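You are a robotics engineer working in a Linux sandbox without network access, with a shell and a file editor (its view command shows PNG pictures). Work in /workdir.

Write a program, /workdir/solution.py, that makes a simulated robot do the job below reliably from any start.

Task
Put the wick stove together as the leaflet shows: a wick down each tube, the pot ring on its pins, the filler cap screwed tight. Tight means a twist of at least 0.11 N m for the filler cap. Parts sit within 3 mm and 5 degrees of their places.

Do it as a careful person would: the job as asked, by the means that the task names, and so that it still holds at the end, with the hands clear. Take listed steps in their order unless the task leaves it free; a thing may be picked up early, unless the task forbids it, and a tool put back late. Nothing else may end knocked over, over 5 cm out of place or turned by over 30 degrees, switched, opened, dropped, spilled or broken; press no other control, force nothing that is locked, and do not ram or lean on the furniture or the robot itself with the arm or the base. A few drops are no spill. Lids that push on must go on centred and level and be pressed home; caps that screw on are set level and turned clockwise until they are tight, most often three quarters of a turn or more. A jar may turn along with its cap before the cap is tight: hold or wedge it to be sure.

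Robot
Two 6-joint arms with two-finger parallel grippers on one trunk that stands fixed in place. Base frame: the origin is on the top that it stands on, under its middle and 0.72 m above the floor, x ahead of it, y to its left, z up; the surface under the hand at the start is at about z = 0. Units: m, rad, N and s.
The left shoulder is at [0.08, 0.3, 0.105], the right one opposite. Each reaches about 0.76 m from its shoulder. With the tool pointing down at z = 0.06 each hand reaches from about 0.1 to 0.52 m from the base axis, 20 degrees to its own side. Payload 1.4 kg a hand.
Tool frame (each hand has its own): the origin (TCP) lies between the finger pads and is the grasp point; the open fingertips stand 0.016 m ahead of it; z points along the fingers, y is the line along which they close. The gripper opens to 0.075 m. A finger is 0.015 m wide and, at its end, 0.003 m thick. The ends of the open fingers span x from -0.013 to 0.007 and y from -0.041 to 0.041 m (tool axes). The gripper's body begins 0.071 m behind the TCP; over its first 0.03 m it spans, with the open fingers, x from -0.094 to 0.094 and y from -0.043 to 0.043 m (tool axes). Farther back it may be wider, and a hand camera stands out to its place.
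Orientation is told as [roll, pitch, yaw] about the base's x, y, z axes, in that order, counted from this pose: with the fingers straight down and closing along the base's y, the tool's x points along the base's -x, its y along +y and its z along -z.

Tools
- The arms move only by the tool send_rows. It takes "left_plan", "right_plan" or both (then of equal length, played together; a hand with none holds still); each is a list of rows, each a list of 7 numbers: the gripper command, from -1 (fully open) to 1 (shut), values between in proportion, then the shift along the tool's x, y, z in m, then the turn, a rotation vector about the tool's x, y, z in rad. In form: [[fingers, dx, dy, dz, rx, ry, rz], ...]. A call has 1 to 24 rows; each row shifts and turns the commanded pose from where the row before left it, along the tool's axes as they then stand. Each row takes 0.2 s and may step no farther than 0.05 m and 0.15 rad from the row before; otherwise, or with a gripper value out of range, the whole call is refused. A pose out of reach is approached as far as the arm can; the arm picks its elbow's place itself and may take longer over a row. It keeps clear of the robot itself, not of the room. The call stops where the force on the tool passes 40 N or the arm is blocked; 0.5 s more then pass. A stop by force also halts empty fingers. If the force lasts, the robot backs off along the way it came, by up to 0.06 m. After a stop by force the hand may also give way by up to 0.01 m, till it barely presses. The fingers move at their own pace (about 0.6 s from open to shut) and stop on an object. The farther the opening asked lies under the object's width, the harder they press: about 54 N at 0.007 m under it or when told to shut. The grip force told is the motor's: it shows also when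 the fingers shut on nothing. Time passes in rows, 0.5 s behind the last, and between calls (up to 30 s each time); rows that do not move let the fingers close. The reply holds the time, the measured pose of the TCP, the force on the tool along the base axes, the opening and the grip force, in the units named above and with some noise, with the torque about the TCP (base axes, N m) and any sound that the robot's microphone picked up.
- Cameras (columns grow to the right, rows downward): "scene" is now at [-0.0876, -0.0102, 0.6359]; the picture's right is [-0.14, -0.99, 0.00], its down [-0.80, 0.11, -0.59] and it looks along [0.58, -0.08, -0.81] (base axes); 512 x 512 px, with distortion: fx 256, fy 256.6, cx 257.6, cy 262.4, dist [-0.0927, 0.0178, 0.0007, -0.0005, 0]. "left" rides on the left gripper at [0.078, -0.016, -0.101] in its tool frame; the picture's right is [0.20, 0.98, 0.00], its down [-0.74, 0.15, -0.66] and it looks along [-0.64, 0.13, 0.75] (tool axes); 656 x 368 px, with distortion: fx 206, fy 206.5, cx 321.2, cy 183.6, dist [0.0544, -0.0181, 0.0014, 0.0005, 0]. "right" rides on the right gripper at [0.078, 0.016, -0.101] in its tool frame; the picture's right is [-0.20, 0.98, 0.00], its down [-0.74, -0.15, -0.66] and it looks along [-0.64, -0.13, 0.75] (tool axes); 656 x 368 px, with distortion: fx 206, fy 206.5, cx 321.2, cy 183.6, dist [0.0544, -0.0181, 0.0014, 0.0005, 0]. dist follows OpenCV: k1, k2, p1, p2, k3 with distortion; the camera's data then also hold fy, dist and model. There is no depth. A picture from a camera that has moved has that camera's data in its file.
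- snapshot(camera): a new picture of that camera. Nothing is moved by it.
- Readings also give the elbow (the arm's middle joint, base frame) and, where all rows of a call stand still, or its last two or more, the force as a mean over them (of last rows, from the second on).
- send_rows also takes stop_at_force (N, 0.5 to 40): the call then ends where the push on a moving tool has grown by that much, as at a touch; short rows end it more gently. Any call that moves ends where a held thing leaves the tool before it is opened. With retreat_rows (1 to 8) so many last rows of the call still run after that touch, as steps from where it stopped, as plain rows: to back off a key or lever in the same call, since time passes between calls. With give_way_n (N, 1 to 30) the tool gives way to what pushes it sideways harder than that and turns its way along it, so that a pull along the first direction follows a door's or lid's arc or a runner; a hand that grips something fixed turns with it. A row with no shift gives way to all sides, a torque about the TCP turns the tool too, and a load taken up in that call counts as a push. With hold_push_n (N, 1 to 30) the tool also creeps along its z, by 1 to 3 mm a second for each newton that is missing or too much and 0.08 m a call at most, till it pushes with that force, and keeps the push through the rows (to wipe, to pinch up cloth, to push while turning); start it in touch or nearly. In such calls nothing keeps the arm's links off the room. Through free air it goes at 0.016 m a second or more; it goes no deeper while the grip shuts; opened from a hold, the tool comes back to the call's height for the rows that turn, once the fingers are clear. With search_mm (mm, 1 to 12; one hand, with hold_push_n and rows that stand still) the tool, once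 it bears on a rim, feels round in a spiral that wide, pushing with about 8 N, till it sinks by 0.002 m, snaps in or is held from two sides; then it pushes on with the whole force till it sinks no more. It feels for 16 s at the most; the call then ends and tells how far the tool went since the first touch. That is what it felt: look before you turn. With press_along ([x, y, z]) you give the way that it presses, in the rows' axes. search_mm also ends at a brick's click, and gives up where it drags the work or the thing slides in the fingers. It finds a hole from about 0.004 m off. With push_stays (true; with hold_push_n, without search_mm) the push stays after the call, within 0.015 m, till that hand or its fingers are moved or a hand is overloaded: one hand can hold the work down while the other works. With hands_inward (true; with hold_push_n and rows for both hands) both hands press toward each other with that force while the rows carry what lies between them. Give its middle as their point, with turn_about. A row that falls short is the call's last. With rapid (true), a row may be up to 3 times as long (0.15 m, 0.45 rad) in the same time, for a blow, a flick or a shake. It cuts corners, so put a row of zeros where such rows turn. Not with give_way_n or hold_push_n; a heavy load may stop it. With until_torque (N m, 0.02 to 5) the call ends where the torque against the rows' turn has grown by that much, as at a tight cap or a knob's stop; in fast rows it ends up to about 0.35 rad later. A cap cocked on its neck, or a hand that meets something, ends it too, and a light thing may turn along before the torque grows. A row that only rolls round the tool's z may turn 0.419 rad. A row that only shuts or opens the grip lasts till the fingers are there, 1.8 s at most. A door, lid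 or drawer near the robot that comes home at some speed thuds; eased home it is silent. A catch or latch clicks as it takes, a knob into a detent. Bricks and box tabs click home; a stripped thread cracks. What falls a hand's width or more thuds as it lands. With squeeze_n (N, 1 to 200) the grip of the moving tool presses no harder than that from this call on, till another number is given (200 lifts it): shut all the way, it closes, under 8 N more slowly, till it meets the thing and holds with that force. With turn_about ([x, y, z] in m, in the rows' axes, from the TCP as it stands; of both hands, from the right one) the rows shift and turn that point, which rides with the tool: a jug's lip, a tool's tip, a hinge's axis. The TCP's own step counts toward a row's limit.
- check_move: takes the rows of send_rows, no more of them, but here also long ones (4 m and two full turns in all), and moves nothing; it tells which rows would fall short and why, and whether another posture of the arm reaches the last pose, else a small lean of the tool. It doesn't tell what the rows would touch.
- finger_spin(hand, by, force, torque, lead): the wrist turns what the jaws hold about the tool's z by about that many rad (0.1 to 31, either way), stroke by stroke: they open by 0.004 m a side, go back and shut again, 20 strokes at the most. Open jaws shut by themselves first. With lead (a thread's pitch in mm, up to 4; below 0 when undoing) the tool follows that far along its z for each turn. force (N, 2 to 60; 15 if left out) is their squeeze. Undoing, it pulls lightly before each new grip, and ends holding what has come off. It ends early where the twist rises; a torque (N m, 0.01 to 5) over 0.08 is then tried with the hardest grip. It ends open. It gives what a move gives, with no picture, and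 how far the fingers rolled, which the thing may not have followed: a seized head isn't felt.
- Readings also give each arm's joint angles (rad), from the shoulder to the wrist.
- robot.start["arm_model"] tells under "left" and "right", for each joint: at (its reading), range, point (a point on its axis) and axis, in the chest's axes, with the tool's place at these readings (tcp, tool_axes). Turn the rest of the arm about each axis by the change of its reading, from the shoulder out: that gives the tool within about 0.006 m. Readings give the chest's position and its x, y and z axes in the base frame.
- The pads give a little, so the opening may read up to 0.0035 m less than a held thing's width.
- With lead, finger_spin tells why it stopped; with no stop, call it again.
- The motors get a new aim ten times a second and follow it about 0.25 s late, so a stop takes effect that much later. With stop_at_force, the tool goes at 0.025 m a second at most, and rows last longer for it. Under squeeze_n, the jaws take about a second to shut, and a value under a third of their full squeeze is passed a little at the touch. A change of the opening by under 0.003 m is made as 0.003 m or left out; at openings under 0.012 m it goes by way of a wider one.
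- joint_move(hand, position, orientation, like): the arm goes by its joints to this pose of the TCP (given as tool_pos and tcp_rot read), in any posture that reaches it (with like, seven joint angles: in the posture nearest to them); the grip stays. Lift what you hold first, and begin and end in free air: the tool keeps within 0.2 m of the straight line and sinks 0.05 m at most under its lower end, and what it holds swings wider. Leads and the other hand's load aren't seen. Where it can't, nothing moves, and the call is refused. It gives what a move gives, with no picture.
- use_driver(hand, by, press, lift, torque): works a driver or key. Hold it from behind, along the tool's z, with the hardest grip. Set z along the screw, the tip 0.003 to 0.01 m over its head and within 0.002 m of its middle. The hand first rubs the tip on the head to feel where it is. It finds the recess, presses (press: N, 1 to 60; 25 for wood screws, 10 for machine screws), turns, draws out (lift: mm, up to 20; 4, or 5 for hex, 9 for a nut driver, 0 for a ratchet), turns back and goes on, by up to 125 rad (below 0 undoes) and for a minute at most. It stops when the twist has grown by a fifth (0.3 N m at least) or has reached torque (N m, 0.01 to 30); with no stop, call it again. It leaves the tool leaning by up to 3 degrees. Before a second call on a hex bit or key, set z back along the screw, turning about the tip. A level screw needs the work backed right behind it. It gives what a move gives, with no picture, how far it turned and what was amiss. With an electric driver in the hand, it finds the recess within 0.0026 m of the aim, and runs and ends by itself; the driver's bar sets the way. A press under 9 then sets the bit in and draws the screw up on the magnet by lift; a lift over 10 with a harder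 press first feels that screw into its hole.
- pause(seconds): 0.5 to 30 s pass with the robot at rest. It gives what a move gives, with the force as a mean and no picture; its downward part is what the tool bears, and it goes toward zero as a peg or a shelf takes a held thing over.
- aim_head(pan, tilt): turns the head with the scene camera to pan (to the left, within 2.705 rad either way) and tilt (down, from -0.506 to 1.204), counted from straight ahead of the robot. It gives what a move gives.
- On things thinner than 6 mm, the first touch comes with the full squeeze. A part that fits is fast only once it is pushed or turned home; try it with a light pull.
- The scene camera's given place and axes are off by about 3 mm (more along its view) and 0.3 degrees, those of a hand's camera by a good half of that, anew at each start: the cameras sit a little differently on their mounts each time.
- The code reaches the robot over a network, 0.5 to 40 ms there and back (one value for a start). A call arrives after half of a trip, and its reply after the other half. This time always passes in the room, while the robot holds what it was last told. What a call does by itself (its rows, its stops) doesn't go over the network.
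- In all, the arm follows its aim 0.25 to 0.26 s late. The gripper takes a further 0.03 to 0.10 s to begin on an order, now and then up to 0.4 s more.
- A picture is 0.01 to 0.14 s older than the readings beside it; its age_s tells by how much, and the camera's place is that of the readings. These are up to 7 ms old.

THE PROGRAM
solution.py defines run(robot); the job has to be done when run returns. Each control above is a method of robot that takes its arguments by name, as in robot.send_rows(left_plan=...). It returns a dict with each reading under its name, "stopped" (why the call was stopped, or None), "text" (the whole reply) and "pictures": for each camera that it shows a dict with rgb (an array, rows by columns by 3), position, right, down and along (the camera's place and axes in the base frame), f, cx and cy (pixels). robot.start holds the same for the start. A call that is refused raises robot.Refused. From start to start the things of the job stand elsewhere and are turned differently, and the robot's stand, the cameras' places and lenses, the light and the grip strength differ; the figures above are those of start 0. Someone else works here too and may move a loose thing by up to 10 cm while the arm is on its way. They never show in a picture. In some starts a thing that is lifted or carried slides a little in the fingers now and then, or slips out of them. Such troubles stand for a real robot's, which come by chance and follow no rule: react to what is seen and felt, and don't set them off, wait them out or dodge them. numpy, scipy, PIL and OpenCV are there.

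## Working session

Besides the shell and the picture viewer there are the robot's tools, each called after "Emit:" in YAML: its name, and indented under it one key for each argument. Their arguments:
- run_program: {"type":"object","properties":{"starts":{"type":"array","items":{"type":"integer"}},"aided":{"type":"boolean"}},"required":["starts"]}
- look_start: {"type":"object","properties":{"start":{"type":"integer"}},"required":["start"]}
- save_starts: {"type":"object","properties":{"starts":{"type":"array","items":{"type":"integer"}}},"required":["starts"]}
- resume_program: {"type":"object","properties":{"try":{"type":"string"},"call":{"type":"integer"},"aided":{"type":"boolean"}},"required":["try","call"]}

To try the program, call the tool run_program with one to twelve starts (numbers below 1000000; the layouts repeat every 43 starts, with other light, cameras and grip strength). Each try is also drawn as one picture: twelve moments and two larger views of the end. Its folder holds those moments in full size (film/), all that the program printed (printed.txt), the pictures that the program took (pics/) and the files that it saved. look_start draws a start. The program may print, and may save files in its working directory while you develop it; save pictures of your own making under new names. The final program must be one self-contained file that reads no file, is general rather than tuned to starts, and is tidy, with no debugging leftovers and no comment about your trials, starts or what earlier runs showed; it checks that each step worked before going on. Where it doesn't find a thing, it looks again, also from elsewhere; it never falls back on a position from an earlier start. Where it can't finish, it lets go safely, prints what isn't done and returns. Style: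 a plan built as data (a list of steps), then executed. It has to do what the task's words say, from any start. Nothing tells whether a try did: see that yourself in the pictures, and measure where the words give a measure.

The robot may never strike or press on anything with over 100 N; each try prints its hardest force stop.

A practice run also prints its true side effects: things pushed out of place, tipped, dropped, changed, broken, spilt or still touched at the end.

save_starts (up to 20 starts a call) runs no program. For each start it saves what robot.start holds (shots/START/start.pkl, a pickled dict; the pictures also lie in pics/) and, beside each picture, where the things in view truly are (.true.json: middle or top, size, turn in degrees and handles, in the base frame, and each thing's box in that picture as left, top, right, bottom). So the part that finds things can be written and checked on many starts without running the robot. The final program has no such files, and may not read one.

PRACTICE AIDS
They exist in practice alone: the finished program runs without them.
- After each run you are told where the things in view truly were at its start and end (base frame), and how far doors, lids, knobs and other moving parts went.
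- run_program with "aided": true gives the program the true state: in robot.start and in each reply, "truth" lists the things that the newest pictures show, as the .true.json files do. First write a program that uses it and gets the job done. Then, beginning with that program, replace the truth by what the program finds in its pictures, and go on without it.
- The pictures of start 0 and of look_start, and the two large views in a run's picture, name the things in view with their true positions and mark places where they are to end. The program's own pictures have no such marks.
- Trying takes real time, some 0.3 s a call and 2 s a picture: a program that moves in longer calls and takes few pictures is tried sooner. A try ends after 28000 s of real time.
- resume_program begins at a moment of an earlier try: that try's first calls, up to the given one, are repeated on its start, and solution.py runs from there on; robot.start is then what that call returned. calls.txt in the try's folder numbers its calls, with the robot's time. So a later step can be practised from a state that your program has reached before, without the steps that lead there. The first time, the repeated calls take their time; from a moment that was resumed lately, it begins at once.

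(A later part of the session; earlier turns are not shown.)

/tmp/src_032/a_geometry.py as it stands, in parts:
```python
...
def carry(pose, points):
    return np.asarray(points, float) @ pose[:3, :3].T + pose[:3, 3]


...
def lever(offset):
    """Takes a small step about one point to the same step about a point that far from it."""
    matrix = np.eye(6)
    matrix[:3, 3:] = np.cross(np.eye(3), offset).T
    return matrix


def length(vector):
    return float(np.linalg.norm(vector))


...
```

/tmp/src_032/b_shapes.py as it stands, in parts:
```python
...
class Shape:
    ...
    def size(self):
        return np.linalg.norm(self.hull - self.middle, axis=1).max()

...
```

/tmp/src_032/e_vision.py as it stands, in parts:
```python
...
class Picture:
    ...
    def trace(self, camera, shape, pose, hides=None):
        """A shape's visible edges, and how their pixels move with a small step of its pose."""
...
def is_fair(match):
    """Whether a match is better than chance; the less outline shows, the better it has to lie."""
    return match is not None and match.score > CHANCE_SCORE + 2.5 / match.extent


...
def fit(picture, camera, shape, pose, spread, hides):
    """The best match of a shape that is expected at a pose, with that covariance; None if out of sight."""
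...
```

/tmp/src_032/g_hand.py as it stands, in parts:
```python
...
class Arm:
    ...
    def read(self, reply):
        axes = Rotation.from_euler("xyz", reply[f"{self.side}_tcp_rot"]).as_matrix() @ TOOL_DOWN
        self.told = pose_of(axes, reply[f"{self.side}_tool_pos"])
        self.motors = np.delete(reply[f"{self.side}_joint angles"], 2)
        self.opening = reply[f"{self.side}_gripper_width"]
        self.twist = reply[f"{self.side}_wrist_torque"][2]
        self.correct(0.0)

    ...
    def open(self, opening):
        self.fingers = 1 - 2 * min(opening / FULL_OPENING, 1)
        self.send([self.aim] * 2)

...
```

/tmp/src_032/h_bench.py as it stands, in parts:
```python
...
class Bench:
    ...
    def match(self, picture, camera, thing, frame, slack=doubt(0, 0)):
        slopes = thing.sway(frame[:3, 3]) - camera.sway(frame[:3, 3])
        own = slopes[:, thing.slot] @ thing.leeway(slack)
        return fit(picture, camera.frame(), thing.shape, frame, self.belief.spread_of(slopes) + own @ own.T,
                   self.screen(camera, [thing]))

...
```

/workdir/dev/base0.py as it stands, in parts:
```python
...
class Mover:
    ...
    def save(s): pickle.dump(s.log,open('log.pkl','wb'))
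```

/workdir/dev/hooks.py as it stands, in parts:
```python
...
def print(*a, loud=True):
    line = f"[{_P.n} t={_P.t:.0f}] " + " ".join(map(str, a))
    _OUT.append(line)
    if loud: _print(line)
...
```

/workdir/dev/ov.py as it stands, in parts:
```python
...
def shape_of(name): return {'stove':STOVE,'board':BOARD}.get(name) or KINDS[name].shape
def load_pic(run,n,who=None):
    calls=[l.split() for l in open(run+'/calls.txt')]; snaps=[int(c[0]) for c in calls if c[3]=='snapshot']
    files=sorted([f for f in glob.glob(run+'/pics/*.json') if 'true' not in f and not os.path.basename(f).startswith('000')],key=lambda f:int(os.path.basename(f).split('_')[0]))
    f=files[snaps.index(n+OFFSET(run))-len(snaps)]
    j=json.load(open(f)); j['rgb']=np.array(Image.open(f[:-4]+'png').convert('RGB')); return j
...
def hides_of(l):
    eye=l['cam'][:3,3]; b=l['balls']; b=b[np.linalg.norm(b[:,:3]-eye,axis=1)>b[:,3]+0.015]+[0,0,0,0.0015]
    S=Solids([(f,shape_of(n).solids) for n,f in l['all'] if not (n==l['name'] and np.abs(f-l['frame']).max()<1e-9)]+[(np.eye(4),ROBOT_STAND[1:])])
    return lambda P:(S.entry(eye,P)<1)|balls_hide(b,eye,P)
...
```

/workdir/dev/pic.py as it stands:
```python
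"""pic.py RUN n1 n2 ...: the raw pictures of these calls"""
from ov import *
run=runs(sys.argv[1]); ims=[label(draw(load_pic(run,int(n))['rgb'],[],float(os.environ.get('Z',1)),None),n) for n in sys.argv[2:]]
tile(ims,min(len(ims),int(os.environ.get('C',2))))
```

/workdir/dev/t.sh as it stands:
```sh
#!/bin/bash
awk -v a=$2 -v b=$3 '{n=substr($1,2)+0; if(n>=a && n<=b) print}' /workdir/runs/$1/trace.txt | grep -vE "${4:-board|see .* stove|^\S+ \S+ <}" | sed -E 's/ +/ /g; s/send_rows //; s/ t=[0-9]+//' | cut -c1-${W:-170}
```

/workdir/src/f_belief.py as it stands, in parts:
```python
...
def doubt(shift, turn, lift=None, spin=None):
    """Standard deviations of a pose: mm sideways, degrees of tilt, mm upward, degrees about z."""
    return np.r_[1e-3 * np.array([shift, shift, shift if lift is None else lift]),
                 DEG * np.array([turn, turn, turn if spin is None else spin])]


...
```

Emit:
run_program:
  starts: [270,273,277,282,288,295]
  aided: true

```text
start 270: the program ran to its end; ended at 1257 s after 718 calls; force stops 0; side effects: none; picture: runs/034_start270/film.png
truly, at the start (base frame, m): waxed wick middle [0.3, 0.295, 0.044], turned -90.0 degrees; waxed wick middle [0.34, 0.295, 0.044], turned -90.0 degrees; waxed wick middle [0.38, 0.295, 0.044], turned -90.0 degrees; waxed wick middle [0.3, 0.255, 0.044], turned -90.0 degrees; waxed wick middle [0.34, 0.255, 0.044], turned -90.0 degrees; waxed wick middle [0.38, 0.255, 0.044], turned -90.0 degrees; inner sleeve middle [0.474, 0.31, 0.053], turned -115.0 degrees; outer sleeve middle [0.182, 0.334, 0.053], turned 38.0 degrees; wind shield middle [0.498, 0.461, 0.041], turned 124.0 degrees; flame spreader middle [0.174, -0.191, 0.02], turned -102.0 degrees;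 pot ring middle [0.42, -0.236, 0.039], turned -90.0 degrees; filler cap middle [0.283, -0.201, 0.024], turned -84.0 degrees; wick board middle [0.36, 0.07, 0.022], turned -90.0 degrees; stove tank middle [0.315, 0.059, 0.111], turned -90.0 degrees; wick stove leaflet middle [0.628, -0.19, 0.133], turned -90.0 degrees
truly, at the end (base frame, m): inner sleeve middle [0.315, 0.08, 0.143], turned -63.0 degrees; outer sleeve middle [0.315, 0.08, 0.145], turned 38.0 degrees; wind shield middle [0.316, 0.079, 0.133], turned -13.0 degrees; flame spreader middle [0.314, 0.08, 0.186], turned -6.0 degrees; pot ring middle [0.316, 0.089, 0.207], turned -90.0 degrees; filler cap middle [0.315, -0.048, 0.082], turned 74.0 degrees; stove tank middle [0.315, 0.059, 0.111], turned -90.0 degrees; wick board middle [0.36, 0.07, 0.022], turned -90.0 degrees; wick stove leaflet middle [0.628, -0.19, 0.133], turned -90.0 degrees
[177 t=390] DROPPED wick [0.393 0.243 0.147] stove [0.312 0.078]
[178 t=392] setback: dev drop
[219 t=446] setback: the wick doesn't go into its seat
[257 t=479] setback: the wick doesn't go into its seat
[358 t=628] DROPPED inner sleeve [0.41  0.129 0.207] stove [0.312 0.078]
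[359 t=632] setback: dev drop
[472 t=835] DROPPED wind shield [0.472 0.222 0.205] stove [0.312 0.077]
[473 t=837] setback: dev drop
[712 t=1247] twist on the cap: 0.61 N m
[718 t=1257] the stove is put together
[718 t=1257] finished; cpu 354

start 273: the program ran to its end; ended at 2192 s after 1099 calls; force stops 0; side effects: none; picture: runs/034_start273/film.png
truly, at the start (base frame, m): waxed wick middle [0.3, 0.295, 0.044], turned -90.0 degrees; waxed wick middle [0.34, 0.295, 0.044], turned -90.0 degrees; waxed wick middle [0.38, 0.295, 0.044], turned -90.0 degrees; waxed wick middle [0.3, 0.255, 0.044], turned -90.0 degrees; waxed wick middle [0.34, 0.255, 0.044], turned -90.0 degrees; waxed wick middle [0.38, 0.255, 0.044], turned -90.0 degrees; inner sleeve middle [0.498, 0.153, 0.053], turned 9.0 degrees; outer sleeve middle [0.276, 0.478, 0.055], turned 24.0 degrees; wind shield middle [0.47, 0.451, 0.043], turned 106.0 degrees; flame spreader middle [0.181, -0.168, 0.022], turned 5.0 degrees; pot ring middle [0.42, -0.236, 0.039], turned -90.0 degrees; filler cap middle [0.3, -0.28, 0.024], turned -104.0 degrees; wick board middle [0.36, 0.07, 0.022], turned -90.0 degrees; stove tank middle [0.315, 0.059, 0.111], turned -90.0 degrees; wick stove leaflet middle [0.628, -0.19, 0.133], turned -90.0 degrees
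truly, at the end (base frame, m): inner sleeve middle [0.315, 0.08, 0.143], turned -64.0 degrees; outer sleeve middle [0.316, 0.08, 0.145], turned -40.0 degrees; wind shield middle [0.315, 0.08, 0.133], turned 3.0 degrees; flame spreader middle [0.314, 0.081, 0.186], turned 43.0 degrees; pot ring middle [0.316, 0.089, 0.207], turned -90.0 degrees; filler cap middle [0.316, -0.048, 0.082], turned 2.0 degrees; stove tank middle [0.315, 0.059, 0.111], turned -90.0 degrees; wick board middle [0.36, 0.07, 0.022], turned -90.0 degrees; wick stove leaflet middle [0.628, -0.19, 0.133], turned -90.0 degrees
[103 t=250] DROPPED wick [0.361 0.26  0.134] stove [0.318 0.084]
[104 t=252] setback: dev drop
[136 t=306] setback: the wick isn't to be seen in the hand
[263 t=489] DROPPED inner sleeve [0.475 0.152 0.348] stove [0.319 0.085]
[264 t=494] setback: dev drop
[350 t=664] DROPPED flame spreader [ 0.177 -0.112  0.113] stove [0.318 0.085]
[351 t=667] setback: dev drop
[412 t=783] DROPPED wind shield [0.338 0.095 0.293] stove [0.318 0.084]
[413 t=784] setback: dev drop
[512 t=1059] setback: something is in the way of the left hand
[533 t=1079] setback: something is in the way of the left hand
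[690 t=1369] setback: the flame spreader isn't to be found
[735 t=1575] setback: the flame spreader isn't to be found
[735 t=1575] GAVE UP ON flame spreader False [0.318 0.085 0.188] 0
[790 t=1680] DROPPED outer sleeve [0.387 0.346 0.195] stove [0.317 0.085]
[791 t=1681] setback: dev drop
[858 t=1801] DROPPED pot ring [ 0.465 -0.137  0.184] stove [0.317 0.084]
[859 t=1802] setback: dev drop
[930 t=1922] DROPPED filler cap [ 0.264 -0.199  0.078] stove [0.318 0.084]
[931 t=1925] setback: dev drop
[1093 t=2183] twist on the cap: 0.67 N m
[1099 t=2192] the stove is put together
[1099 t=2192] finished; cpu 769

start 277: the program ran to its end; ended at 1439 s after 775 calls; force stops 0; side effects: ks shield was dropped, not set down; ks outer was dropped, not set down; ks grate was dropped, not set down; picture: runs/034_start277/film.png
truly, at the start (base frame, m): waxed wick middle [0.3, 0.245, 0.044], turned -90.0 degrees; waxed wick middle [0.34, 0.245, 0.044], turned -90.0 degrees; waxed wick middle [0.38, 0.245, 0.044], turned -90.0 degrees; waxed wick middle [0.3, 0.205, 0.044], turned -90.0 degrees; waxed wick middle [0.34, 0.205, 0.044], turned -90.0 degrees; waxed wick middle [0.38, 0.205, 0.044], turned -90.0 degrees; inner sleeve middle [0.584, 0.216, 0.029], turned 96.0 degrees; outer sleeve middle [0.204, 0.311, 0.055], turned 62.0 degrees; wind shield middle [0.505, 0.396, 0.043], turned 72.0 degrees; flame spreader middle [0.23, -0.218, 0.028], turned 5.0 degrees; pot ring middle [0.42, -0.286, 0.039], turned -90.0 degrees; filler cap middle [0.253, -0.373, 0.024], turned 95.0 degrees; wick stove leaflet middle [0.633, -0.221, 0.133], turned -91.0 degrees; wick board middle [0.36, 0.02, 0.022], turned -90.0 degrees; stove tank middle [0.315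, 0.009, 0.111], turned -90.0 degrees
truly, at the end (base frame, m): inner sleeve middle [0.315, 0.029, 0.143], turned 119.0 degrees; outer sleeve middle [0.316, 0.03, 0.145], turned -35.0 degrees; wind shield middle [0.315, 0.029, 0.133], turned -29.0 degrees; flame spreader middle [0.314, 0.03, 0.186], turned 30.0 degrees; pot ring middle [0.307, 0.025, 0.207], turned 30.0 degrees; filler cap middle [0.314, -0.098, 0.082], turned -30.0 degrees; wick stove leaflet middle [0.639, -0.222, 0.133], turned -92.0 degrees; stove tank middle [0.315, 0.009, 0.111], turned -90.0 degrees; wick board middle [0.36, 0.02, 0.022], turned -90.0 degrees
[275 t=554] DROPPED inner sleeve [0.384 0.217 0.163] stove [0.314 0.034]
[276 t=558] setback: dev drop
[328 t=637] DROPPED flame spreader [ 0.287 -0.123  0.181] stove [0.314 0.033]
[329 t=639] setback: dev drop
[399 t=764] DROPPED wind shield [0.394 0.11  0.277] stove [0.314 0.033]
[400 t=765] setback: dev drop
[475 t=916] DROPPED outer sleeve [0.33  0.22  0.243] stove [0.314 0.033]
[476 t=918] setback: dev drop
[551 t=1043] DROPPED pot ring [ 0.42  -0.061  0.28 ] stove [0.314 0.033]
[552 t=1044] setback: dev drop
[630 t=1191] DROPPED filler cap [ 0.319 -0.119  0.126] stove [0.314 0.033]
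[631 t=1194] setback: dev drop
[769 t=1431] twist on the cap: 0.34 N m
[775 t=1439] the stove is put together
[775 t=1439] finished; cpu 480

start 282: the program ran to its end; ended at 2479 s after 1022 calls; force stops 0; side effects: ks spreader was dropped, not set down; ks shield was dropped, not set down; ks grate was dropped, not set down; picture: runs/034_start282/film.png
truly, at the start (base frame, m): waxed wick middle [0.3, 0.295, 0.044], turned -90.0 degrees; waxed wick middle [0.34, 0.295, 0.044], turned -90.0 degrees; waxed wick middle [0.38, 0.295, 0.044], turned -90.0 degrees; waxed wick middle [0.3, 0.255, 0.044], turned -90.0 degrees; waxed wick middle [0.34, 0.255, 0.044], turned -90.0 degrees; waxed wick middle [0.38, 0.255, 0.044], turned -90.0 degrees; inner sleeve middle [0.522, 0.2, 0.053], turned 27.0 degrees; outer sleeve middle [0.279, 0.456, 0.055], turned -52.0 degrees; wind shield middle [0.513, 0.425, 0.043], turned 26.0 degrees; flame spreader middle [0.186, -0.168, 0.024], turned -62.0 degrees; pot ring middle [0.42, -0.236, 0.039], turned -90.0 degrees; filler cap middle [0.236, -0.327, 0.024], turned -157.0 degrees; wick board middle [0.36, 0.07, 0.022], turned -90.0 degrees; stove tank middle [0.315, 0.059, 0.111], turned -90.0 degrees; wick stove leaflet middle [0.628, -0.19, 0.133], turned -90.0 degrees
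truly, at the end (base frame, m): waxed wick middle [0.428, 0.122, 0.019], turned 63.0 degrees; inner sleeve middle [0.315, 0.08, 0.143], turned -57.0 degrees; outer sleeve middle [0.315, 0.079, 0.145], turned -136.0 degrees; wind shield middle [0.315, 0.079, 0.133], turned -70.0 degrees; flame spreader middle [0.315, 0.079, 0.186], turned 49.0 degrees; pot ring middle [0.315, 0.089, 0.207], turned -90.0 degrees; filler cap middle [0.315, -0.048, 0.082], turned 8.0 degrees; stove tank middle [0.315, 0.059, 0.111], turned -90.0 degrees; wick board middle [0.36, 0.07, 0.022], turned -90.0 degrees; wick stove leaflet middle [0.628, -0.19, 0.133], turned -90.0 degrees
[43 t=132] DROPPED wick [0.356 0.111 0.186] stove [0.314 0.079]
[44 t=134] setback: dev drop
[180 t=321] DROPPED wick [0.378 0.072 0.184] stove [0.315 0.079]
[181 t=323] setback: dev drop
[196 t=357] setback: the left arm refused: row 1 steps farther than a row can; nothing moved
[209 t=394] setback: no hand can take the wick
[278 t=532] setback: the wick isn't where it was
[326 t=693] setback: the wick isn't to be found
[376 t=907] setback: the wick isn't to be found
[422 t=1108] setback: the wick isn't to be found
[471 t=1326] setback: the wick isn't to be found
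[471 t=1326] GAVE UP ON wick False [0.379 0.254 0.045] 0
[496 t=1386] DROPPED inner sleeve [0.321 0.076 0.201] stove [0.314 0.079]
[497 t=1391] setback: dev drop
[548 t=1473] DROPPED flame spreader [ 0.192 -0.093  0.213] stove [0.314 0.08 ]
[549 t=1475] setback: dev drop
[624 t=1617] DROPPED wind shield [0.406 0.137 0.264] stove [0.314 0.079]
[625 t=1619] setback: dev drop
[782 t=2031] DROPPED pot ring [ 0.45  -0.03   0.254] stove [0.314 0.079]
[783 t=2032] setback: dev drop
[881 t=2219] DROPPED filler cap [ 0.371 -0.107  0.078] stove [0.314 0.078]
[882 t=2222] setback: dev drop
[1016 t=2471] twist on the cap: 0.73 N m
[1022 t=2479] the stove is put together
[1022 t=2479] finished; cpu 1013

start 288: the program ran to its end; ended at 4241 s after 1911 calls; force stops 0; side effects: ks shield was dropped, not set down; ks grate was dropped, not set down; ks inner was dropped, not set down; picture: runs/034_start288/film.png
truly, at the start (base frame, m): waxed wick middle [0.3, 0.195, 0.044], turned -90.0 degrees; waxed wick middle [0.34, 0.195, 0.044], turned -90.0 degrees; waxed wick middle [0.38, 0.195, 0.044], turned -90.0 degrees; waxed wick middle [0.3, 0.155, 0.044], turned -90.0 degrees; waxed wick middle [0.34, 0.155, 0.044], turned -90.0 degrees; waxed wick middle [0.38, 0.155, 0.044], turned -90.0 degrees; inner sleeve middle [0.47, -0.045, 0.053], turned 98.0 degrees; outer sleeve middle [0.238, 0.358, 0.055], turned -76.0 degrees; wind shield middle [0.512, 0.347, 0.043], turned 144.0 degrees; flame spreader middle [0.25, -0.331, 0.028], turned -144.0 degrees; pot ring middle [0.42, -0.336, 0.039], turned -90.0 degrees; filler cap middle [0.298, -0.453, 0.024], turned -115.0 degrees; wick stove leaflet middle [0.628, -0.29, 0.133], turned -90.0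 degrees; stove tank middle [0.315, -0.041, 0.111], turned -90.0 degrees; wick board middle [0.36, -0.03, 0.022], turned -90.0 degrees
truly, at the end (base frame, m): inner sleeve middle [0.721, 0.116, 0.029], turned 0.0 degrees; outer sleeve middle [0.314, -0.021, 0.145], turned -169.0 degrees; wind shield middle [0.315, -0.02, 0.133], turned 34.0 degrees; flame spreader middle [0.315, -0.019, 0.126], turned 11.0 degrees; pot ring middle [0.314, -0.011, 0.207], turned -90.0 degrees; filler cap middle [0.314, -0.148, 0.082], turned 138.0 degrees; wick stove leaflet middle [0.628, -0.29, 0.133], turned -90.0 degrees; stove tank middle [0.315, -0.041, 0.111], turned -90.0 degrees; wick board middle [0.36, -0.03, 0.022], turned -90.0 degrees
n't to be found
[1096 t=2675] DROPPED outer sleeve [0.322 0.298 0.179] stove [ 0.314 -0.024]
[1097 t=2677] setback: dev drop
[1129 t=2750] setback: no hand can take the inner sleeve
[1134 t=2760] setback: no hand can take the inner sleeve
[1139 t=2772] setback: no hand can take the inner sleeve
[1147 t=2790] setback: no hand can take the inner sleeve
[1147 t=2790] GAVE UP ON inner sleeve True [0.72  0.111 0.034] 89
[1186 t=2845] setback: the flame spreader doesn't sit in its place
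[1220 t=2892] setback: the flame spreader doesn't sit in its place
[1254 t=2941] setback: the flame spreader doesn't sit in its place
[1292 t=3000] setback: the flame spreader doesn't sit in its place
[1329 t=3055] setback: the flame spreader doesn't sit in its place
[1329 t=3055] GAVE UP ON flame spreader True [ 0.314 -0.024  0.125] 2
[1385 t=3146] DROPPED pot ring [ 0.437 -0.211  0.221] stove [ 0.314 -0.023]
[1386 t=3148] setback: dev drop
[1421 t=3221] setback: no hand can take the inner sleeve
[1427 t=3236] setback: no hand can take the inner sleeve
[1433 t=3252] setback: no hand can take the inner sleeve
[1439 t=3267] setback: no hand can take the inner sleeve
[1439 t=3267] GAVE UP ON inner sleeve True [0.721 0.111 0.032] 90
[1443 t=3278] setback: no hand can take the flame spreader
[1504 t=3389] setback: the flame spreader doesn't sit in its place
[1540 t=3463] setback: the flame spreader isn't where it was
[1598 t=3592] setback: the flame spreader doesn't sit in its place
[1664 t=3721] setback: the flame spreader doesn't sit in its place
[1664 t=3721] GAVE UP ON flame spreader True [ 0.315 -0.022  0.124] 2
[1709 t=3813] DROPPED filler cap [ 0.333 -0.329  0.08 ] stove [ 0.315 -0.023]
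[1710 t=3815] setback: dev drop
[1745 t=3887] setback: no hand can take the inner sleeve
[1753 t=3912] setback: no hand can take the inner sleeve
[1759 t=3929] setback: no hand can take the inner sleeve
[1765 t=3946] setback: no hand can take the inner sleeve
[1765 t=3946] GAVE UP ON inner sleeve True [0.721 0.112 0.032] 90
[1769 t=3955] setback: no hand can take the flame spreader
[1774 t=3966] setback: no hand can take the flame spreader
[1779 t=3978] setback: no hand can take the flame spreader
[1784 t=3991] setback: no hand can take the flame spreader
[1789 t=4007] setback: no hand can take the flame spreader
[1789 t=4007] GAVE UP ON flame spreader True [ 0.315 -0.022  0.122] 3
[1905 t=4233] twist on the cap: 0.76 N m
[1911 t=4241] the stove is put together
[1911 t=4241] finished; cpu 1678

start 295: the program ran to its end; ended at 1282 s after 667 calls; force stops 0; side effects: none; picture: runs/034_start295/film.png
truly, at the start (base frame, m): waxed wick middle [0.34, 0.195, 0.044], turned -90.0 degrees; waxed wick middle [0.38, 0.195, 0.044], turned -90.0 degrees; waxed wick middle [0.34, 0.155, 0.044], turned -90.0 degrees; waxed wick middle [0.38, 0.155, 0.044], turned -90.0 degrees; inner sleeve middle [0.481, 0.035, 0.053], turned -40.0 degrees; outer sleeve middle [0.236, 0.324, 0.055], turned -107.0 degrees; wind shield middle [0.448, 0.315, 0.043], turned -90.0 degrees; flame spreader middle [0.237, -0.298, 0.028], turned -100.0 degrees; pot ring middle [0.42, -0.336, 0.039], turned -90.0 degrees; filler cap middle [0.284, -0.415, 0.024], turned 58.0 degrees; wick stove leaflet middle [0.628, -0.29, 0.133], turned -90.0 degrees; stove tank middle [0.315, -0.041, 0.111], turned -90.0 degrees; wick board middle [0.36, -0.03, 0.022], turned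 -90.0 degrees
truly, at the end (base frame, m): inner sleeve middle [0.334, -0.033, 0.143], turned 34.0 degrees; outer sleeve middle [0.334, -0.032, 0.145], turned 160.0 degrees; wind shield middle [0.334, -0.032, 0.133], turned 172.0 degrees; flame spreader middle [0.334, -0.032, 0.186], turned -86.0 degrees; pot ring middle [0.342, -0.038, 0.207], turned 138.0 degrees; filler cap middle [0.308, -0.158, 0.082], turned 180.0 degrees; wick stove leaflet middle [0.628, -0.29, 0.133], turned -90.0 degrees; stove tank middle [0.33, -0.053, 0.111], turned -102.0 degrees; wick board middle [0.36, -0.03, 0.022], turned -90.0 degrees
[225 t=391] DROPPED inner sleeve [0.448 0.065 0.188] stove [ 0.313 -0.022]
[226 t=395] setback: dev drop
[247 t=435] setback: the left arm stopped: stopped in row 7 (left hand): the held thing left the tool; the commanded pose is now the measured one
[288 t=510] setback: the flame spreader isn't where it was
[412 t=704] DROPPED pot ring [ 0.332 -0.051  0.258] stove [ 0.311 -0.027]
[413 t=706] setback: dev drop
[519 t=1025] DROPPED filler cap [ 0.327 -0.298  0.102] stove [ 0.333 -0.035]
[520 t=1028] setback: dev drop
[661 t=1274] twist on the cap: 0.48 N m
[667 t=1282] the stove is put together
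[667 t=1282] finished; cpu 420
```

```bash
cd /workdir; W=200 dev/t.sh 034_start282 181 212 'see (left|right) (stove|board)' | cut -c1-190 | head -60
```

```text
[181] left rows=4 p=[0.3705 0.0729 0.2187] F=[0.7, 1.0, -0.4] T=[-0.01, 0.04, 0.0] w=0.0 g=11.5 
[181] < set_down cpu 0.2s
[181] < fit_part cpu 4.0s
[181] setback: dev drop
[181] > recover 
[182] left rows=2 p=[0.3702 0.0729 0.2188] F=[-0.3, 0.3, -1.3] T=[0.02, -0.02, 0.01] w=0.02 g=0.0 
[183] see scene stove: True 0.72/248 0.73/248 moved 0.1mm 0.0deg
[183] > review 
[183] < review cpu 0.0s
[183] < recover cpu 0.2s
[183] > fit_part wick wick
[183] > find 
[183] candidate wick: ev 0 wit 0 at [0.376 0.072 0.182] tilt 8 looks 0
[184] left rows=11 p=[0.3393 0.0739 0.2699] F=[3.0, -2.0, 2.9] T=[-0.07, 0.03, -0.07] w=0.02 g=0.0 
[185] candidate wick: ev 8 wit 1 at [0.443 0.147 0.016] tilt 90 looks 1
[186] left rows=11 p=[0.4943 0.2464 0.17 ] F=[2.2, -0.4, 1.2] T=[0.04, 0.06, 0.0] w=0.02 g=0.0 
[187] candidate wick: ev 19 wit 2 at [0.442 0.146 0.021] tilt 87 looks 2
[187] < find cpu 5.6s
[187] off_seat wick: side 174.5 up -45.8 tilt 87.1
[187] > park right
[188] right rows=10 p=[ 0.3518 -0.2973 0.2089] F=[-0.4, 1.1, -0.2] T=[0.04, -0.01, -0.04] w=0.0751 g=0.2 
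[188] < park cpu 0.0s
[188] move wick left cost 6.7 lean -50 grip (0, 0, 0.05) from [0.442 0.146 0.021] tilt 87
[188] > take wick 
[189] left rows=2 p=[0.4942 0.2468 0.1695] F=[0.4, -0.6, 0.8] T=[0.01, 0.01, 0.04] w=0.02 g=0.1 
[190] left rows=10 p=[0.4273 0.1768 0.1012] F=[0.6, 0.3, 0.7] T=[0.02, -0.01, 0.0] w=0.02 g=0.0 
[191] see left wick: True 0.78/36 0.79/36 moved 0.9mm 1.6deg | err [-0. 0.9 2. ] tilt 86/90 z [0.013, 0.025]
[192] left rows=4 p=[0.4379 0.1705 0.0988] F=[1.2, 1.8, 6.1] T=[0.12, 0.08, -0.01] w=0.0197 g=0.0 
[193] see left wick: True 0.80/42 0.82/39 moved 0.5mm 0.9deg | err [-0.5 1. 1.7] tilt 86/90 z [0.013, 0.025]
[194] left rows=7 p=[0.449 0.1597 0.0854] F=[-2.9, 4.9, 17.3] T=[0.49, 0.24, 0.0] w=0.0188 g=0.0 
[195] left rows=7 p=[0.4465 0.1581 0.0759] F=[-6.9, 6.5, 29.8] T=[1.03, 0.21, 0.23] w=0.0183 g=0.0 
[196] < take cpu 0.5s
[196] < fit_part cpu 16.3s
[196] setback: the left arm refused: row 1 steps farther than a row can; nothing moved
[196] > recover 
[197] see scene stove: True 0.69/248 0.68/248 moved 0.1mm 0.0deg
[197] < recover cpu 0.2s
[197] > fit_part wick wick
[197] > find 
[197] candidate wick: ev 0 wit 0 at [0.441 0.145 0.021] tilt 86 looks 0
[198] left rows=6 p=[0.4038 0.1602 0.0835] F=[0.8, 1.1, 5.1] T=[0.12, -0.2, -0.08] w=0.0194 g=0.1 
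[199] left rows=11 p=[0.3902 0.1195 0.1633] F=[-5.0, -1.7, -2.1] T=[0.0, 0.0, -0.02] w=0.02 g=0.1 
[200] candidate wick: ev 5 wit 0 at [0.35 0.04 0.113] tilt 76 looks 1
[201] right rows=18 p=[ 0.3781 -0.0099 0.22 ] F=[-0.5, -2.2, -0.6] T=[0.01, 0.0, 0.0] w=0.0751 g=0.0 
[202] candidate wick: ev 1 wit 0 at [0.267 0.119 0.106] tilt 93 looks 2
[203] see scene stove: True 0.67/225 0.67/225 moved 0.1mm 0.0deg
[203] see scene board: True 0.91/154 moved 0.1mm 0.0deg
[203] candidate wick: ev 2 wit 0 at [0.267 0.119 0.106] tilt 93 looks 3
[204] left rows=17 p=[0.286 0.3702 0.1652] F=[0.9, -0.5, 0.2] T=[-0.04, 0.0, 0.0] w=0.02 g=0.1 
[205] candidate wick: ev 10 wit 0 at [0.333 0.195 0.021] tilt 90 looks 4
[206] left rows=13 p=[0.3215 0.2938 0.1804] F=[0.6, 0.2, 0.2] T=[0.0, 0.03, 0.02] w=0.02 g=0.0 
[207] candidate wick: ev 21 wit 1 at [0.333 0.195 0.02 ] tilt 91 looks 5
[208] left rows=15 p=[0.4647 0.18 0.1786] F=[-2.3, 0.1, -2.0] T=[-0.02, -0.02, 0.01] w=0.02 g=0.1 
[209] candidate wick: ev 31 wit 2 at [0.334 0.195 0.02 ] tilt 90 looks 6
[209] < find cpu 19.6s
[209] off_seat wick: side 168.3 up -45.0 tilt 89.8
[209] < fit_part cpu 21.8s
[209] setback: no hand can take the wick
[209] > recover 
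[210] see scene stove: True 0.66/225 0.66/225 moved 0.0mm 0.0deg
```

```bash
cd /workdir; sed -i 's/^/ /;s/^ //' dev/t.sh; cat dev/t.sh; grep -a "setback\|DROPPED\|GAVE" runs/034_start288/printed.txt | head -12 | cut -c1-140; W=170 dev/t.sh 034_start273 533 640 | grep -a "spreader\|setback\|> take\|> review\|fit_part" | cut -c1-150 | head -30
```

```text
#!/bin/bash
awk -v a=$2 -v b=$3 '{n=substr($1,2)+0; if(n>=a && n<=b) print}' /workdir/runs/$1/trace.txt | grep -vE "${4:-board|see .* stove|^\S+ \S+ <}" | sed -E 's/ +/ /g; s/send_rows //; s/ t=[0-9]+//' | cut -c1-${W:-170}
[68 t=164] DROPPED wick [0.331 0.03  0.185] stove [ 0.314 -0.023]
[69 t=167] setback: dev drop
[88 t=221] setback: no hand can take the wick
[160 t=366] DROPPED wick [0.286 0.039 0.237] stove [ 0.314 -0.024]
[161 t=368] setback: dev drop
[251 t=514] DROPPED wick [ 0.353 -0.038  0.186] stove [ 0.314 -0.024]
[252 t=516] setback: dev drop
[369 t=714] DROPPED inner sleeve [ 0.316 -0.011  0.275] stove [ 0.314 -0.024]
[370 t=718] setback: dev drop
[393 t=789] setback: no hand can take the inner sleeve
[399 t=806] setback: no hand can take the inner sleeve
[404 t=819] setback: no hand can take the inner sleeve
[533] setback: something is in the way of the left hand
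[534] > fit_part flame spreader flame spreader
[535] see left flame spreader: True 0.69/69 0.69/69 moved 3.3mm 1.2deg | err [ 4.3 1.6 -0.3] tilt 1/1 z [0.188, 0.214]
[538] see left flame spreader: True 0.65/69 0.64/70 moved 0.4mm 0.2deg | err [ 2.5 3.7 -0.2] tilt 2/3 z [0.064, 0.091]
[540] see left flame spreader: True 0.60/69 0.59/70 moved 0.1mm 0.1deg | err [2.3 2.6 0.5] tilt 0/1 z [0.031, 0.057]
[543] candidate flame spreader: ev 0 wit 0 at [0.447 0.466 0.028] tilt 1 looks 0
[546] candidate flame spreader: ev 27 wit 1 at [0.444 0.465 0.027] tilt 1 looks 1
[548] candidate flame spreader: ev 44 wit 2 at [0.444 0.464 0.028] tilt 2 looks 2
[548] off_seat flame spreader: side 400.0 up -159.4 tilt 2.2
[548] > post_watch flame spreader flame spreader 
[549] move flame spreader left cost 2.7 lean 50 grip (0, 0, 0.02) from [0.444 0.464 0.028] tilt 2
[549] > take flame spreader 
[552] see left flame spreader: True 0.59/96 0.60/96 moved 1.0mm 1.3deg | err [0.2 1.4 0.5] tilt 1/0 z [0.015, 0.04]
[554] see left flame spreader: True 0.52/94 0.49/76 moved 0.7mm 0.4deg | err [0.4 1.7 0.3] tilt 1/0 z [0.015, 0.04]
[558] see left flame spreader: True 0.50/68 0.48/73 moved 1.0mm 1.1deg | err [1.3 2. 0.7] tilt 2/2 z [0.051, 0.078]
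[558] > set_down flame spreader flame spreader 
[559] > post_watch flame spreader flame spreader 
[561] see left flame spreader: True 0.52/68 0.53/68 moved 0.4mm 0.3deg | err [ 1.2 -1.6 0.8] tilt 1/2 z [0.21, 0.238]
[561] see right flame spreader: True 0.63/62 0.75/62 0.50/69 0.52/68 moved 3.3mm 1.1deg | err [-0.4 1.1 1.9] tilt 2/2 z [0.21, 0.238]
[564] see left flame spreader: True 0.50/69 0.55/68 moved 0.4mm 0.6deg | err [-0.2 1.1 1.3] tilt 1/1 z [0.187, 0.214]
[564] see right flame spreader: True 0.74/57 0.76/57 moved 0.4mm 0.1deg | err [-0.2 1.5 1.4] tilt 0/1 z [0.187, 0.214]
[567] see left flame spreader: True 0.47/69 0.53/68 moved 0.2mm 0.2deg | err [0.8 1.7 1.3] tilt 1/1 z [0.187, 0.213]
[567] see right flame spreader: True 0.67/55 0.70/55 moved 0.1mm 0.1deg | err [0.8 1.7 1.2] tilt 1/1 z [0.187, 0.213]
[567] off_seat flame spreader: side 1.7 up 13.2 tilt 0.6
[573] see left flame spreader: True 0.50/69 0.57/68 moved 0.2mm 0.1deg | err [0.5 1.2 0.9] tilt 1/1 z [0.186, 0.213]
[573] see right flame spreader: True 0.68/53 0.70/52 moved 0.1mm 0.1deg | err [0.6 1.3 0.9] tilt 1/1 z [0.186, 0.213]
[573] off_seat flame spreader: side 2.6 up 12.9 tilt 1.1
[579] see left flame spreader: True 0.47/69 0.51/68 moved 0.1mm 0.1deg | err [-0.4 1.5 0.8] tilt 1/1 z [0.187, 0.213]
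[579] see right flame spreader: True 0.73/52 0.74/53 moved 0.2mm 0.1deg | err [-0.3 1.6 0.9] tilt 1/1 z [0.187, 0.213]
[579] off_seat flame spreader: side 2.6 up 12.9 tilt 0.7
```

```bash
cd /workdir/dev; Z=0.75 C=3 python3 pic.py 034_start282 191 193 197; cp ../view/a.png ../view/b.png; M=10 S=60 python3 seen.py 034_start282 wick 279 376 0.428 0.122 0.019; python3 -c "
from PIL import Image
a,b=Image.open('../view/b.png'),Image.open('../view/a.png'); o=Image.new('RGB',(1500,a.size[1]+b.size[1])); o.paste(a,(0,0)); o.paste(b,(0,a.size[1])); o.save('../view/a.png')"
```

```text
Traceback (most recent call last):
  File "/workdir/dev/pic.py", line 3, in <module>
    run=runs(sys.argv[1]); ims=[label(draw(load_pic(run,int(n))['rgb'],[],float(os.environ.get('Z',1)),None),n) for n in sys.argv[2:]]
                                           ~~~~~~~~^^^^^^^^^^^^
  File "/workdir/dev/ov.py", line 8, in load_pic
    f=files[snaps.index(n+OFFSET(run))-len(snaps)]
            ~~~~~~~~~~~^^^^^^^^^^^^^^^
ValueError: 197 is not in list
Traceback (most recent call last):
  File "/workdir/dev/seen.py", line 11, in <module>
    shot=load_pic(run,l['n']); p=Picture(shot); px=p.pixels(l['cam'],c[None])[0]; d=length(l['cam'][:3,3]-c)
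  File "/workdir/dev/ov.py", line 8, in load_pic
    f=files[snaps.index(n+OFFSET(run))-len(snaps)]
            ~~~~~~~~~~~^^^^^^^^^^^^^^^
ValueError: 283 is not in list
```

View /workdir/view/a.png

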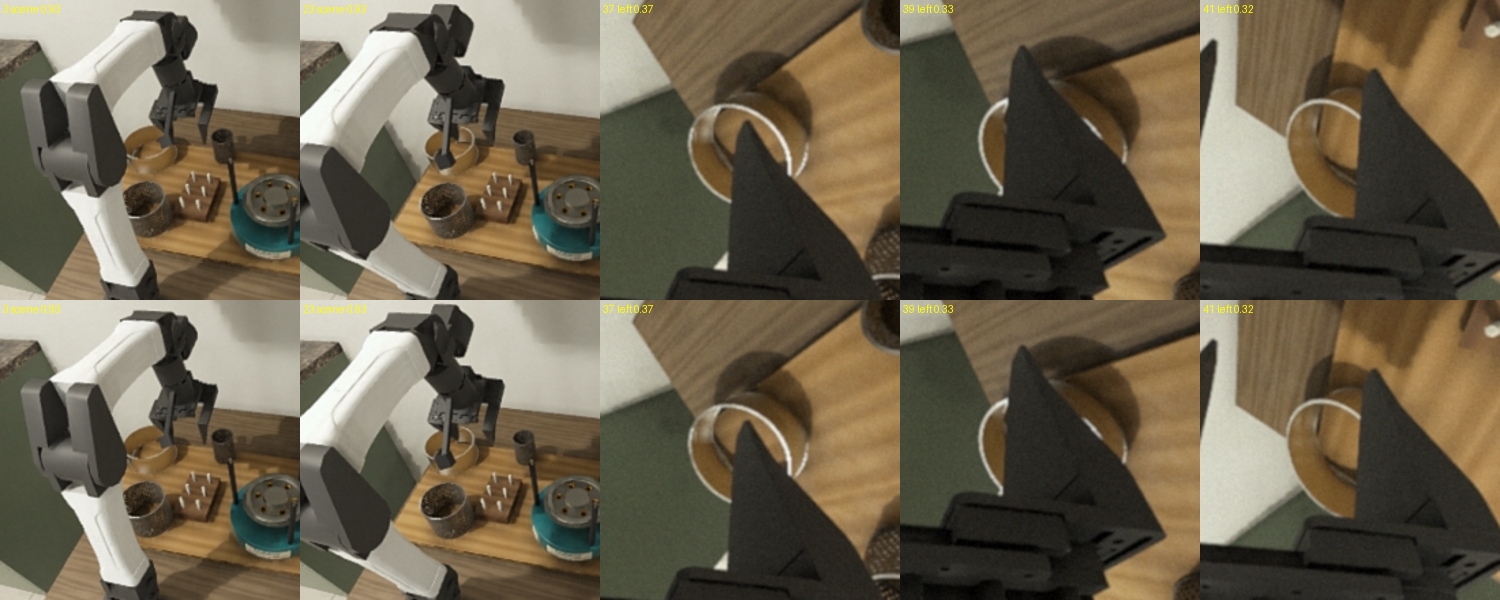

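```bash
cd /workdir/dev; Z=0.75 C=3 python3 pic.py 034_start282 191 193 196; cp ../view/a.png ../view/b.png; OFF=-1 M=10 S=60 python3 seen.py 034_start282 wick 279 376 0.428 0.122 0.019; python3 -c "
from PIL import Image
a,b=Image.open('../view/b.png'),Image.open('../view/a.png'); o=Image.new('RGB',(1500,a.size[1]+b.size[1])); o.paste(a,(0,0)); o.paste(b,(0,a.size[1])); o.save('../view/a.png')"
```

```text
10
```

View /workdir/view/a.png

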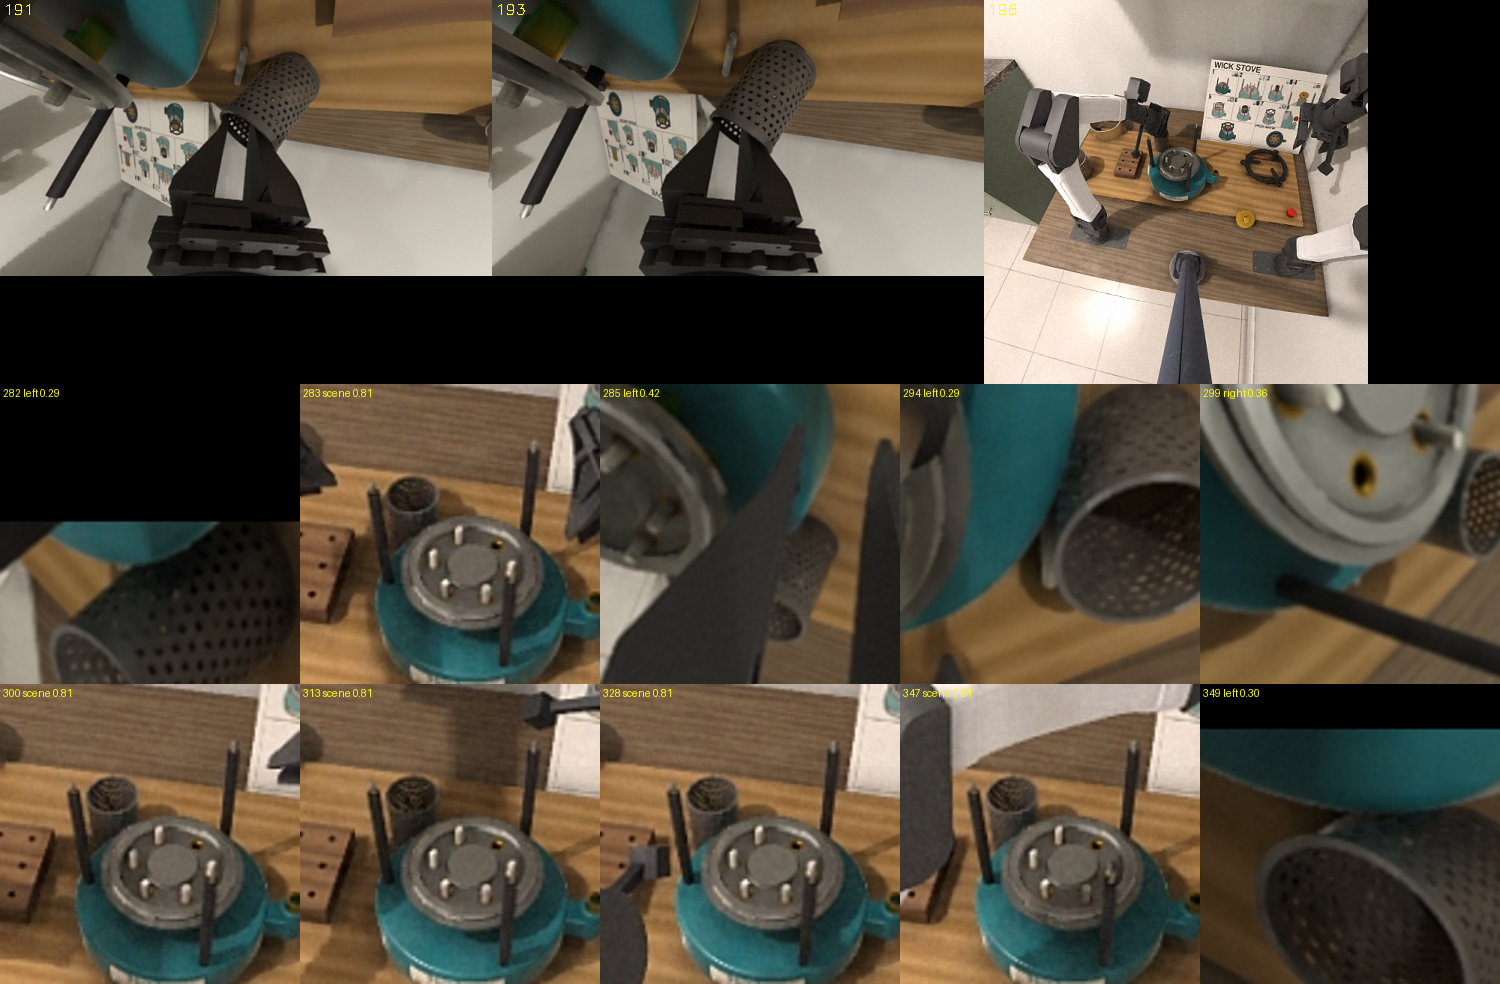

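```bash
cd /workdir/dev; cat > moved.py <<'E'
import sys,glob,pickle,re,numpy as np
for pat in sys.argv[1:]:
  for run in sorted(glob.glob(f'/workdir/runs/{pat}_start*')):
    try: L=pickle.load(open(run+'/log.pkl','rb'))
    except Exception: continue
    tr=open(run+'/trace.txt').read().split('\n')
    steps=[(int(l[1:].split()[0]),' '.join(l.split()[4:6])) for l in tr if '> fit_part' in l]
    takes={}
    for l in tr:
        m=re.match(r'\[(\d+) .*  move (.*) (left|right) cost',l)
        if m: takes.setdefault(m[2],int(m[1]))
    first={}; done=set()
    for l in L:
        for o in l['truth'] or []:
            n=o['name']
            if 'wick' in n and 'leaflet' not in n or n in done: continue
            c=np.array(o['centre']); first.setdefault(n,c)
            if l['n']<=takes.get(n,1e9)+4 and np.linalg.norm(c-first[n])>0.015:
                done.add(n); st=[s for s in steps if s[0]<=l['n']]
                print(run[-12:],n,'moved',(c-first[n]).round(2)[:2],'seen at',l['n'],'step',len(st),st[-1][1] if st else 'survey','| own take',takes.get(n))
E
python3 moved.py 027 028 029 030 032 034
```

```text
027_start137 outer sleeve moved [ 0.07 -0.03] seen at 343 step 10 outer sleeve | own take 340
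027_start140 flame spreader moved [0.05 0.01] seen at 249 step 8 flame spreader | own take 246
027_start144 inner sleeve moved [-0.02  0.1 ] seen at 210 step 7 inner sleeve | own take 219
028_start206 flame spreader moved [-0.03 -0.08] seen at 295 step 8 flame spreader | own take 292
028_start208 wind shield moved [-0.06 -0.03] seen at 316 step 9 wind shield | own take 313
029_start232 inner sleeve moved [-0.03  0.09] seen at 208 step 7 inner sleeve | own take 205
029_start235 wind shield moved [-0.07  0.  ] seen at 284 step 9 wind shield | own take 281
029_start236 flame spreader moved [ 0.02 -0.05] seen at 241 step 8 flame spreader | own take 238
029_start239 outer sleeve moved [ 0.04 -0.07] seen at 38 step 1 wick wick | own take 344
030_start247 outer sleeve moved [ 0.08 -0.04] seen at 339 step 10 outer sleeve | own take 336
030_start248 inner sleeve moved [-0.03  0.05] seen at 246 step 7 inner sleeve | own take 243
030_start255 flame spreader moved [0.08 0.06] seen at 258 step 8 flame spreader | own take 255
032_start260 wick stove leaflet moved [ 0.02 -0.01] seen at 494 step 14 pot ring | own take None
032_start261 filler cap moved [-0.01 -0.03] seen at 1147 step 34 flame spreader | own take 1421
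034_start277 outer sleeve moved [0.07 0.02] seen at 460 step 13 outer sleeve | own take 463
034_start282 inner sleeve moved [-0.05  0.  ] seen at 187 step 7 wick wick | own take 483
034_start295 flame spreader moved [ 0.   -0.07] seen at 288 step 10 flame spreader | own take 285
034_start295 stove tank moved [ 0.02 -0.01] seen at 482 step 15 pot ring | own take None
```

```bash
cd /workdir/dev; cat > neigh.py <<'E'
from ov import *
import re
rows=[]
for pat in sys.argv[1:]:
  for run in sorted(glob.glob(f'/workdir/runs/{pat}')):
    L=pickle.load(open(run+'/log.pkl','rb')); tr=open(run+'/trace.txt').read().split('\n')
    takes=[(int(l[1:].split()[0]),l.split('> take ')[1].strip()) for l in tr if '> take' in l]
    for n0,name in takes:
        if '282' in run and n0>190: break
        l=next((l for l in L if l['n']>n0 and l['name']==name),None)
        if l is None: continue
        pic=None; m0=carry(l['frame'],shape_of(name).middle); sf=l['all'][0][1]
        for nm,f in l['all'][2:]:
            m=carry(f,shape_of(nm).middle)
            if nm in ('wick',name) or length(m-m0)>0.18 or length((m-sf[:3,3])[:2])<0.03: continue
            pic=pic or Picture(load_pic(run,l['n'])); lw=lever(-f[:3,:3]@shape_of(nm).middle)*doubt(3,2)
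            mt=fit(pic,l['cam'],shape_of(nm),f,lw@lw.T,hides_of({**l,'name':nm,'frame':f}))
            rows.append((run[-12:],l['n'],name,nm,mt.extent if mt else 0,mt.score if mt else 0,is_fair(mt)))
print(len(rows),'checks; with extent>40:',sum(r[4]>40 for r in rows))
for r in rows:
    if r[4]>25 and not r[6]: print(*r[:4],f'{r[4]:.0f} {r[5]:.2f}')
E
(python3 neigh.py '029_start*' 034_start282 > /tmp/a.txt &  python3 neigh.py '030_start*' 027_start144 > /tmp/b.txt; wait); cat /tmp/a.txt /tmp/b.txt
```

```text
115 checks; with extent>40: 70
029_start239 38 wick outer sleeve 134 0.07
029_start239 99 wick outer sleeve 85 0.12
034_start282 191 wick inner sleeve 73 -0.01
118 checks; with extent>40: 83
```

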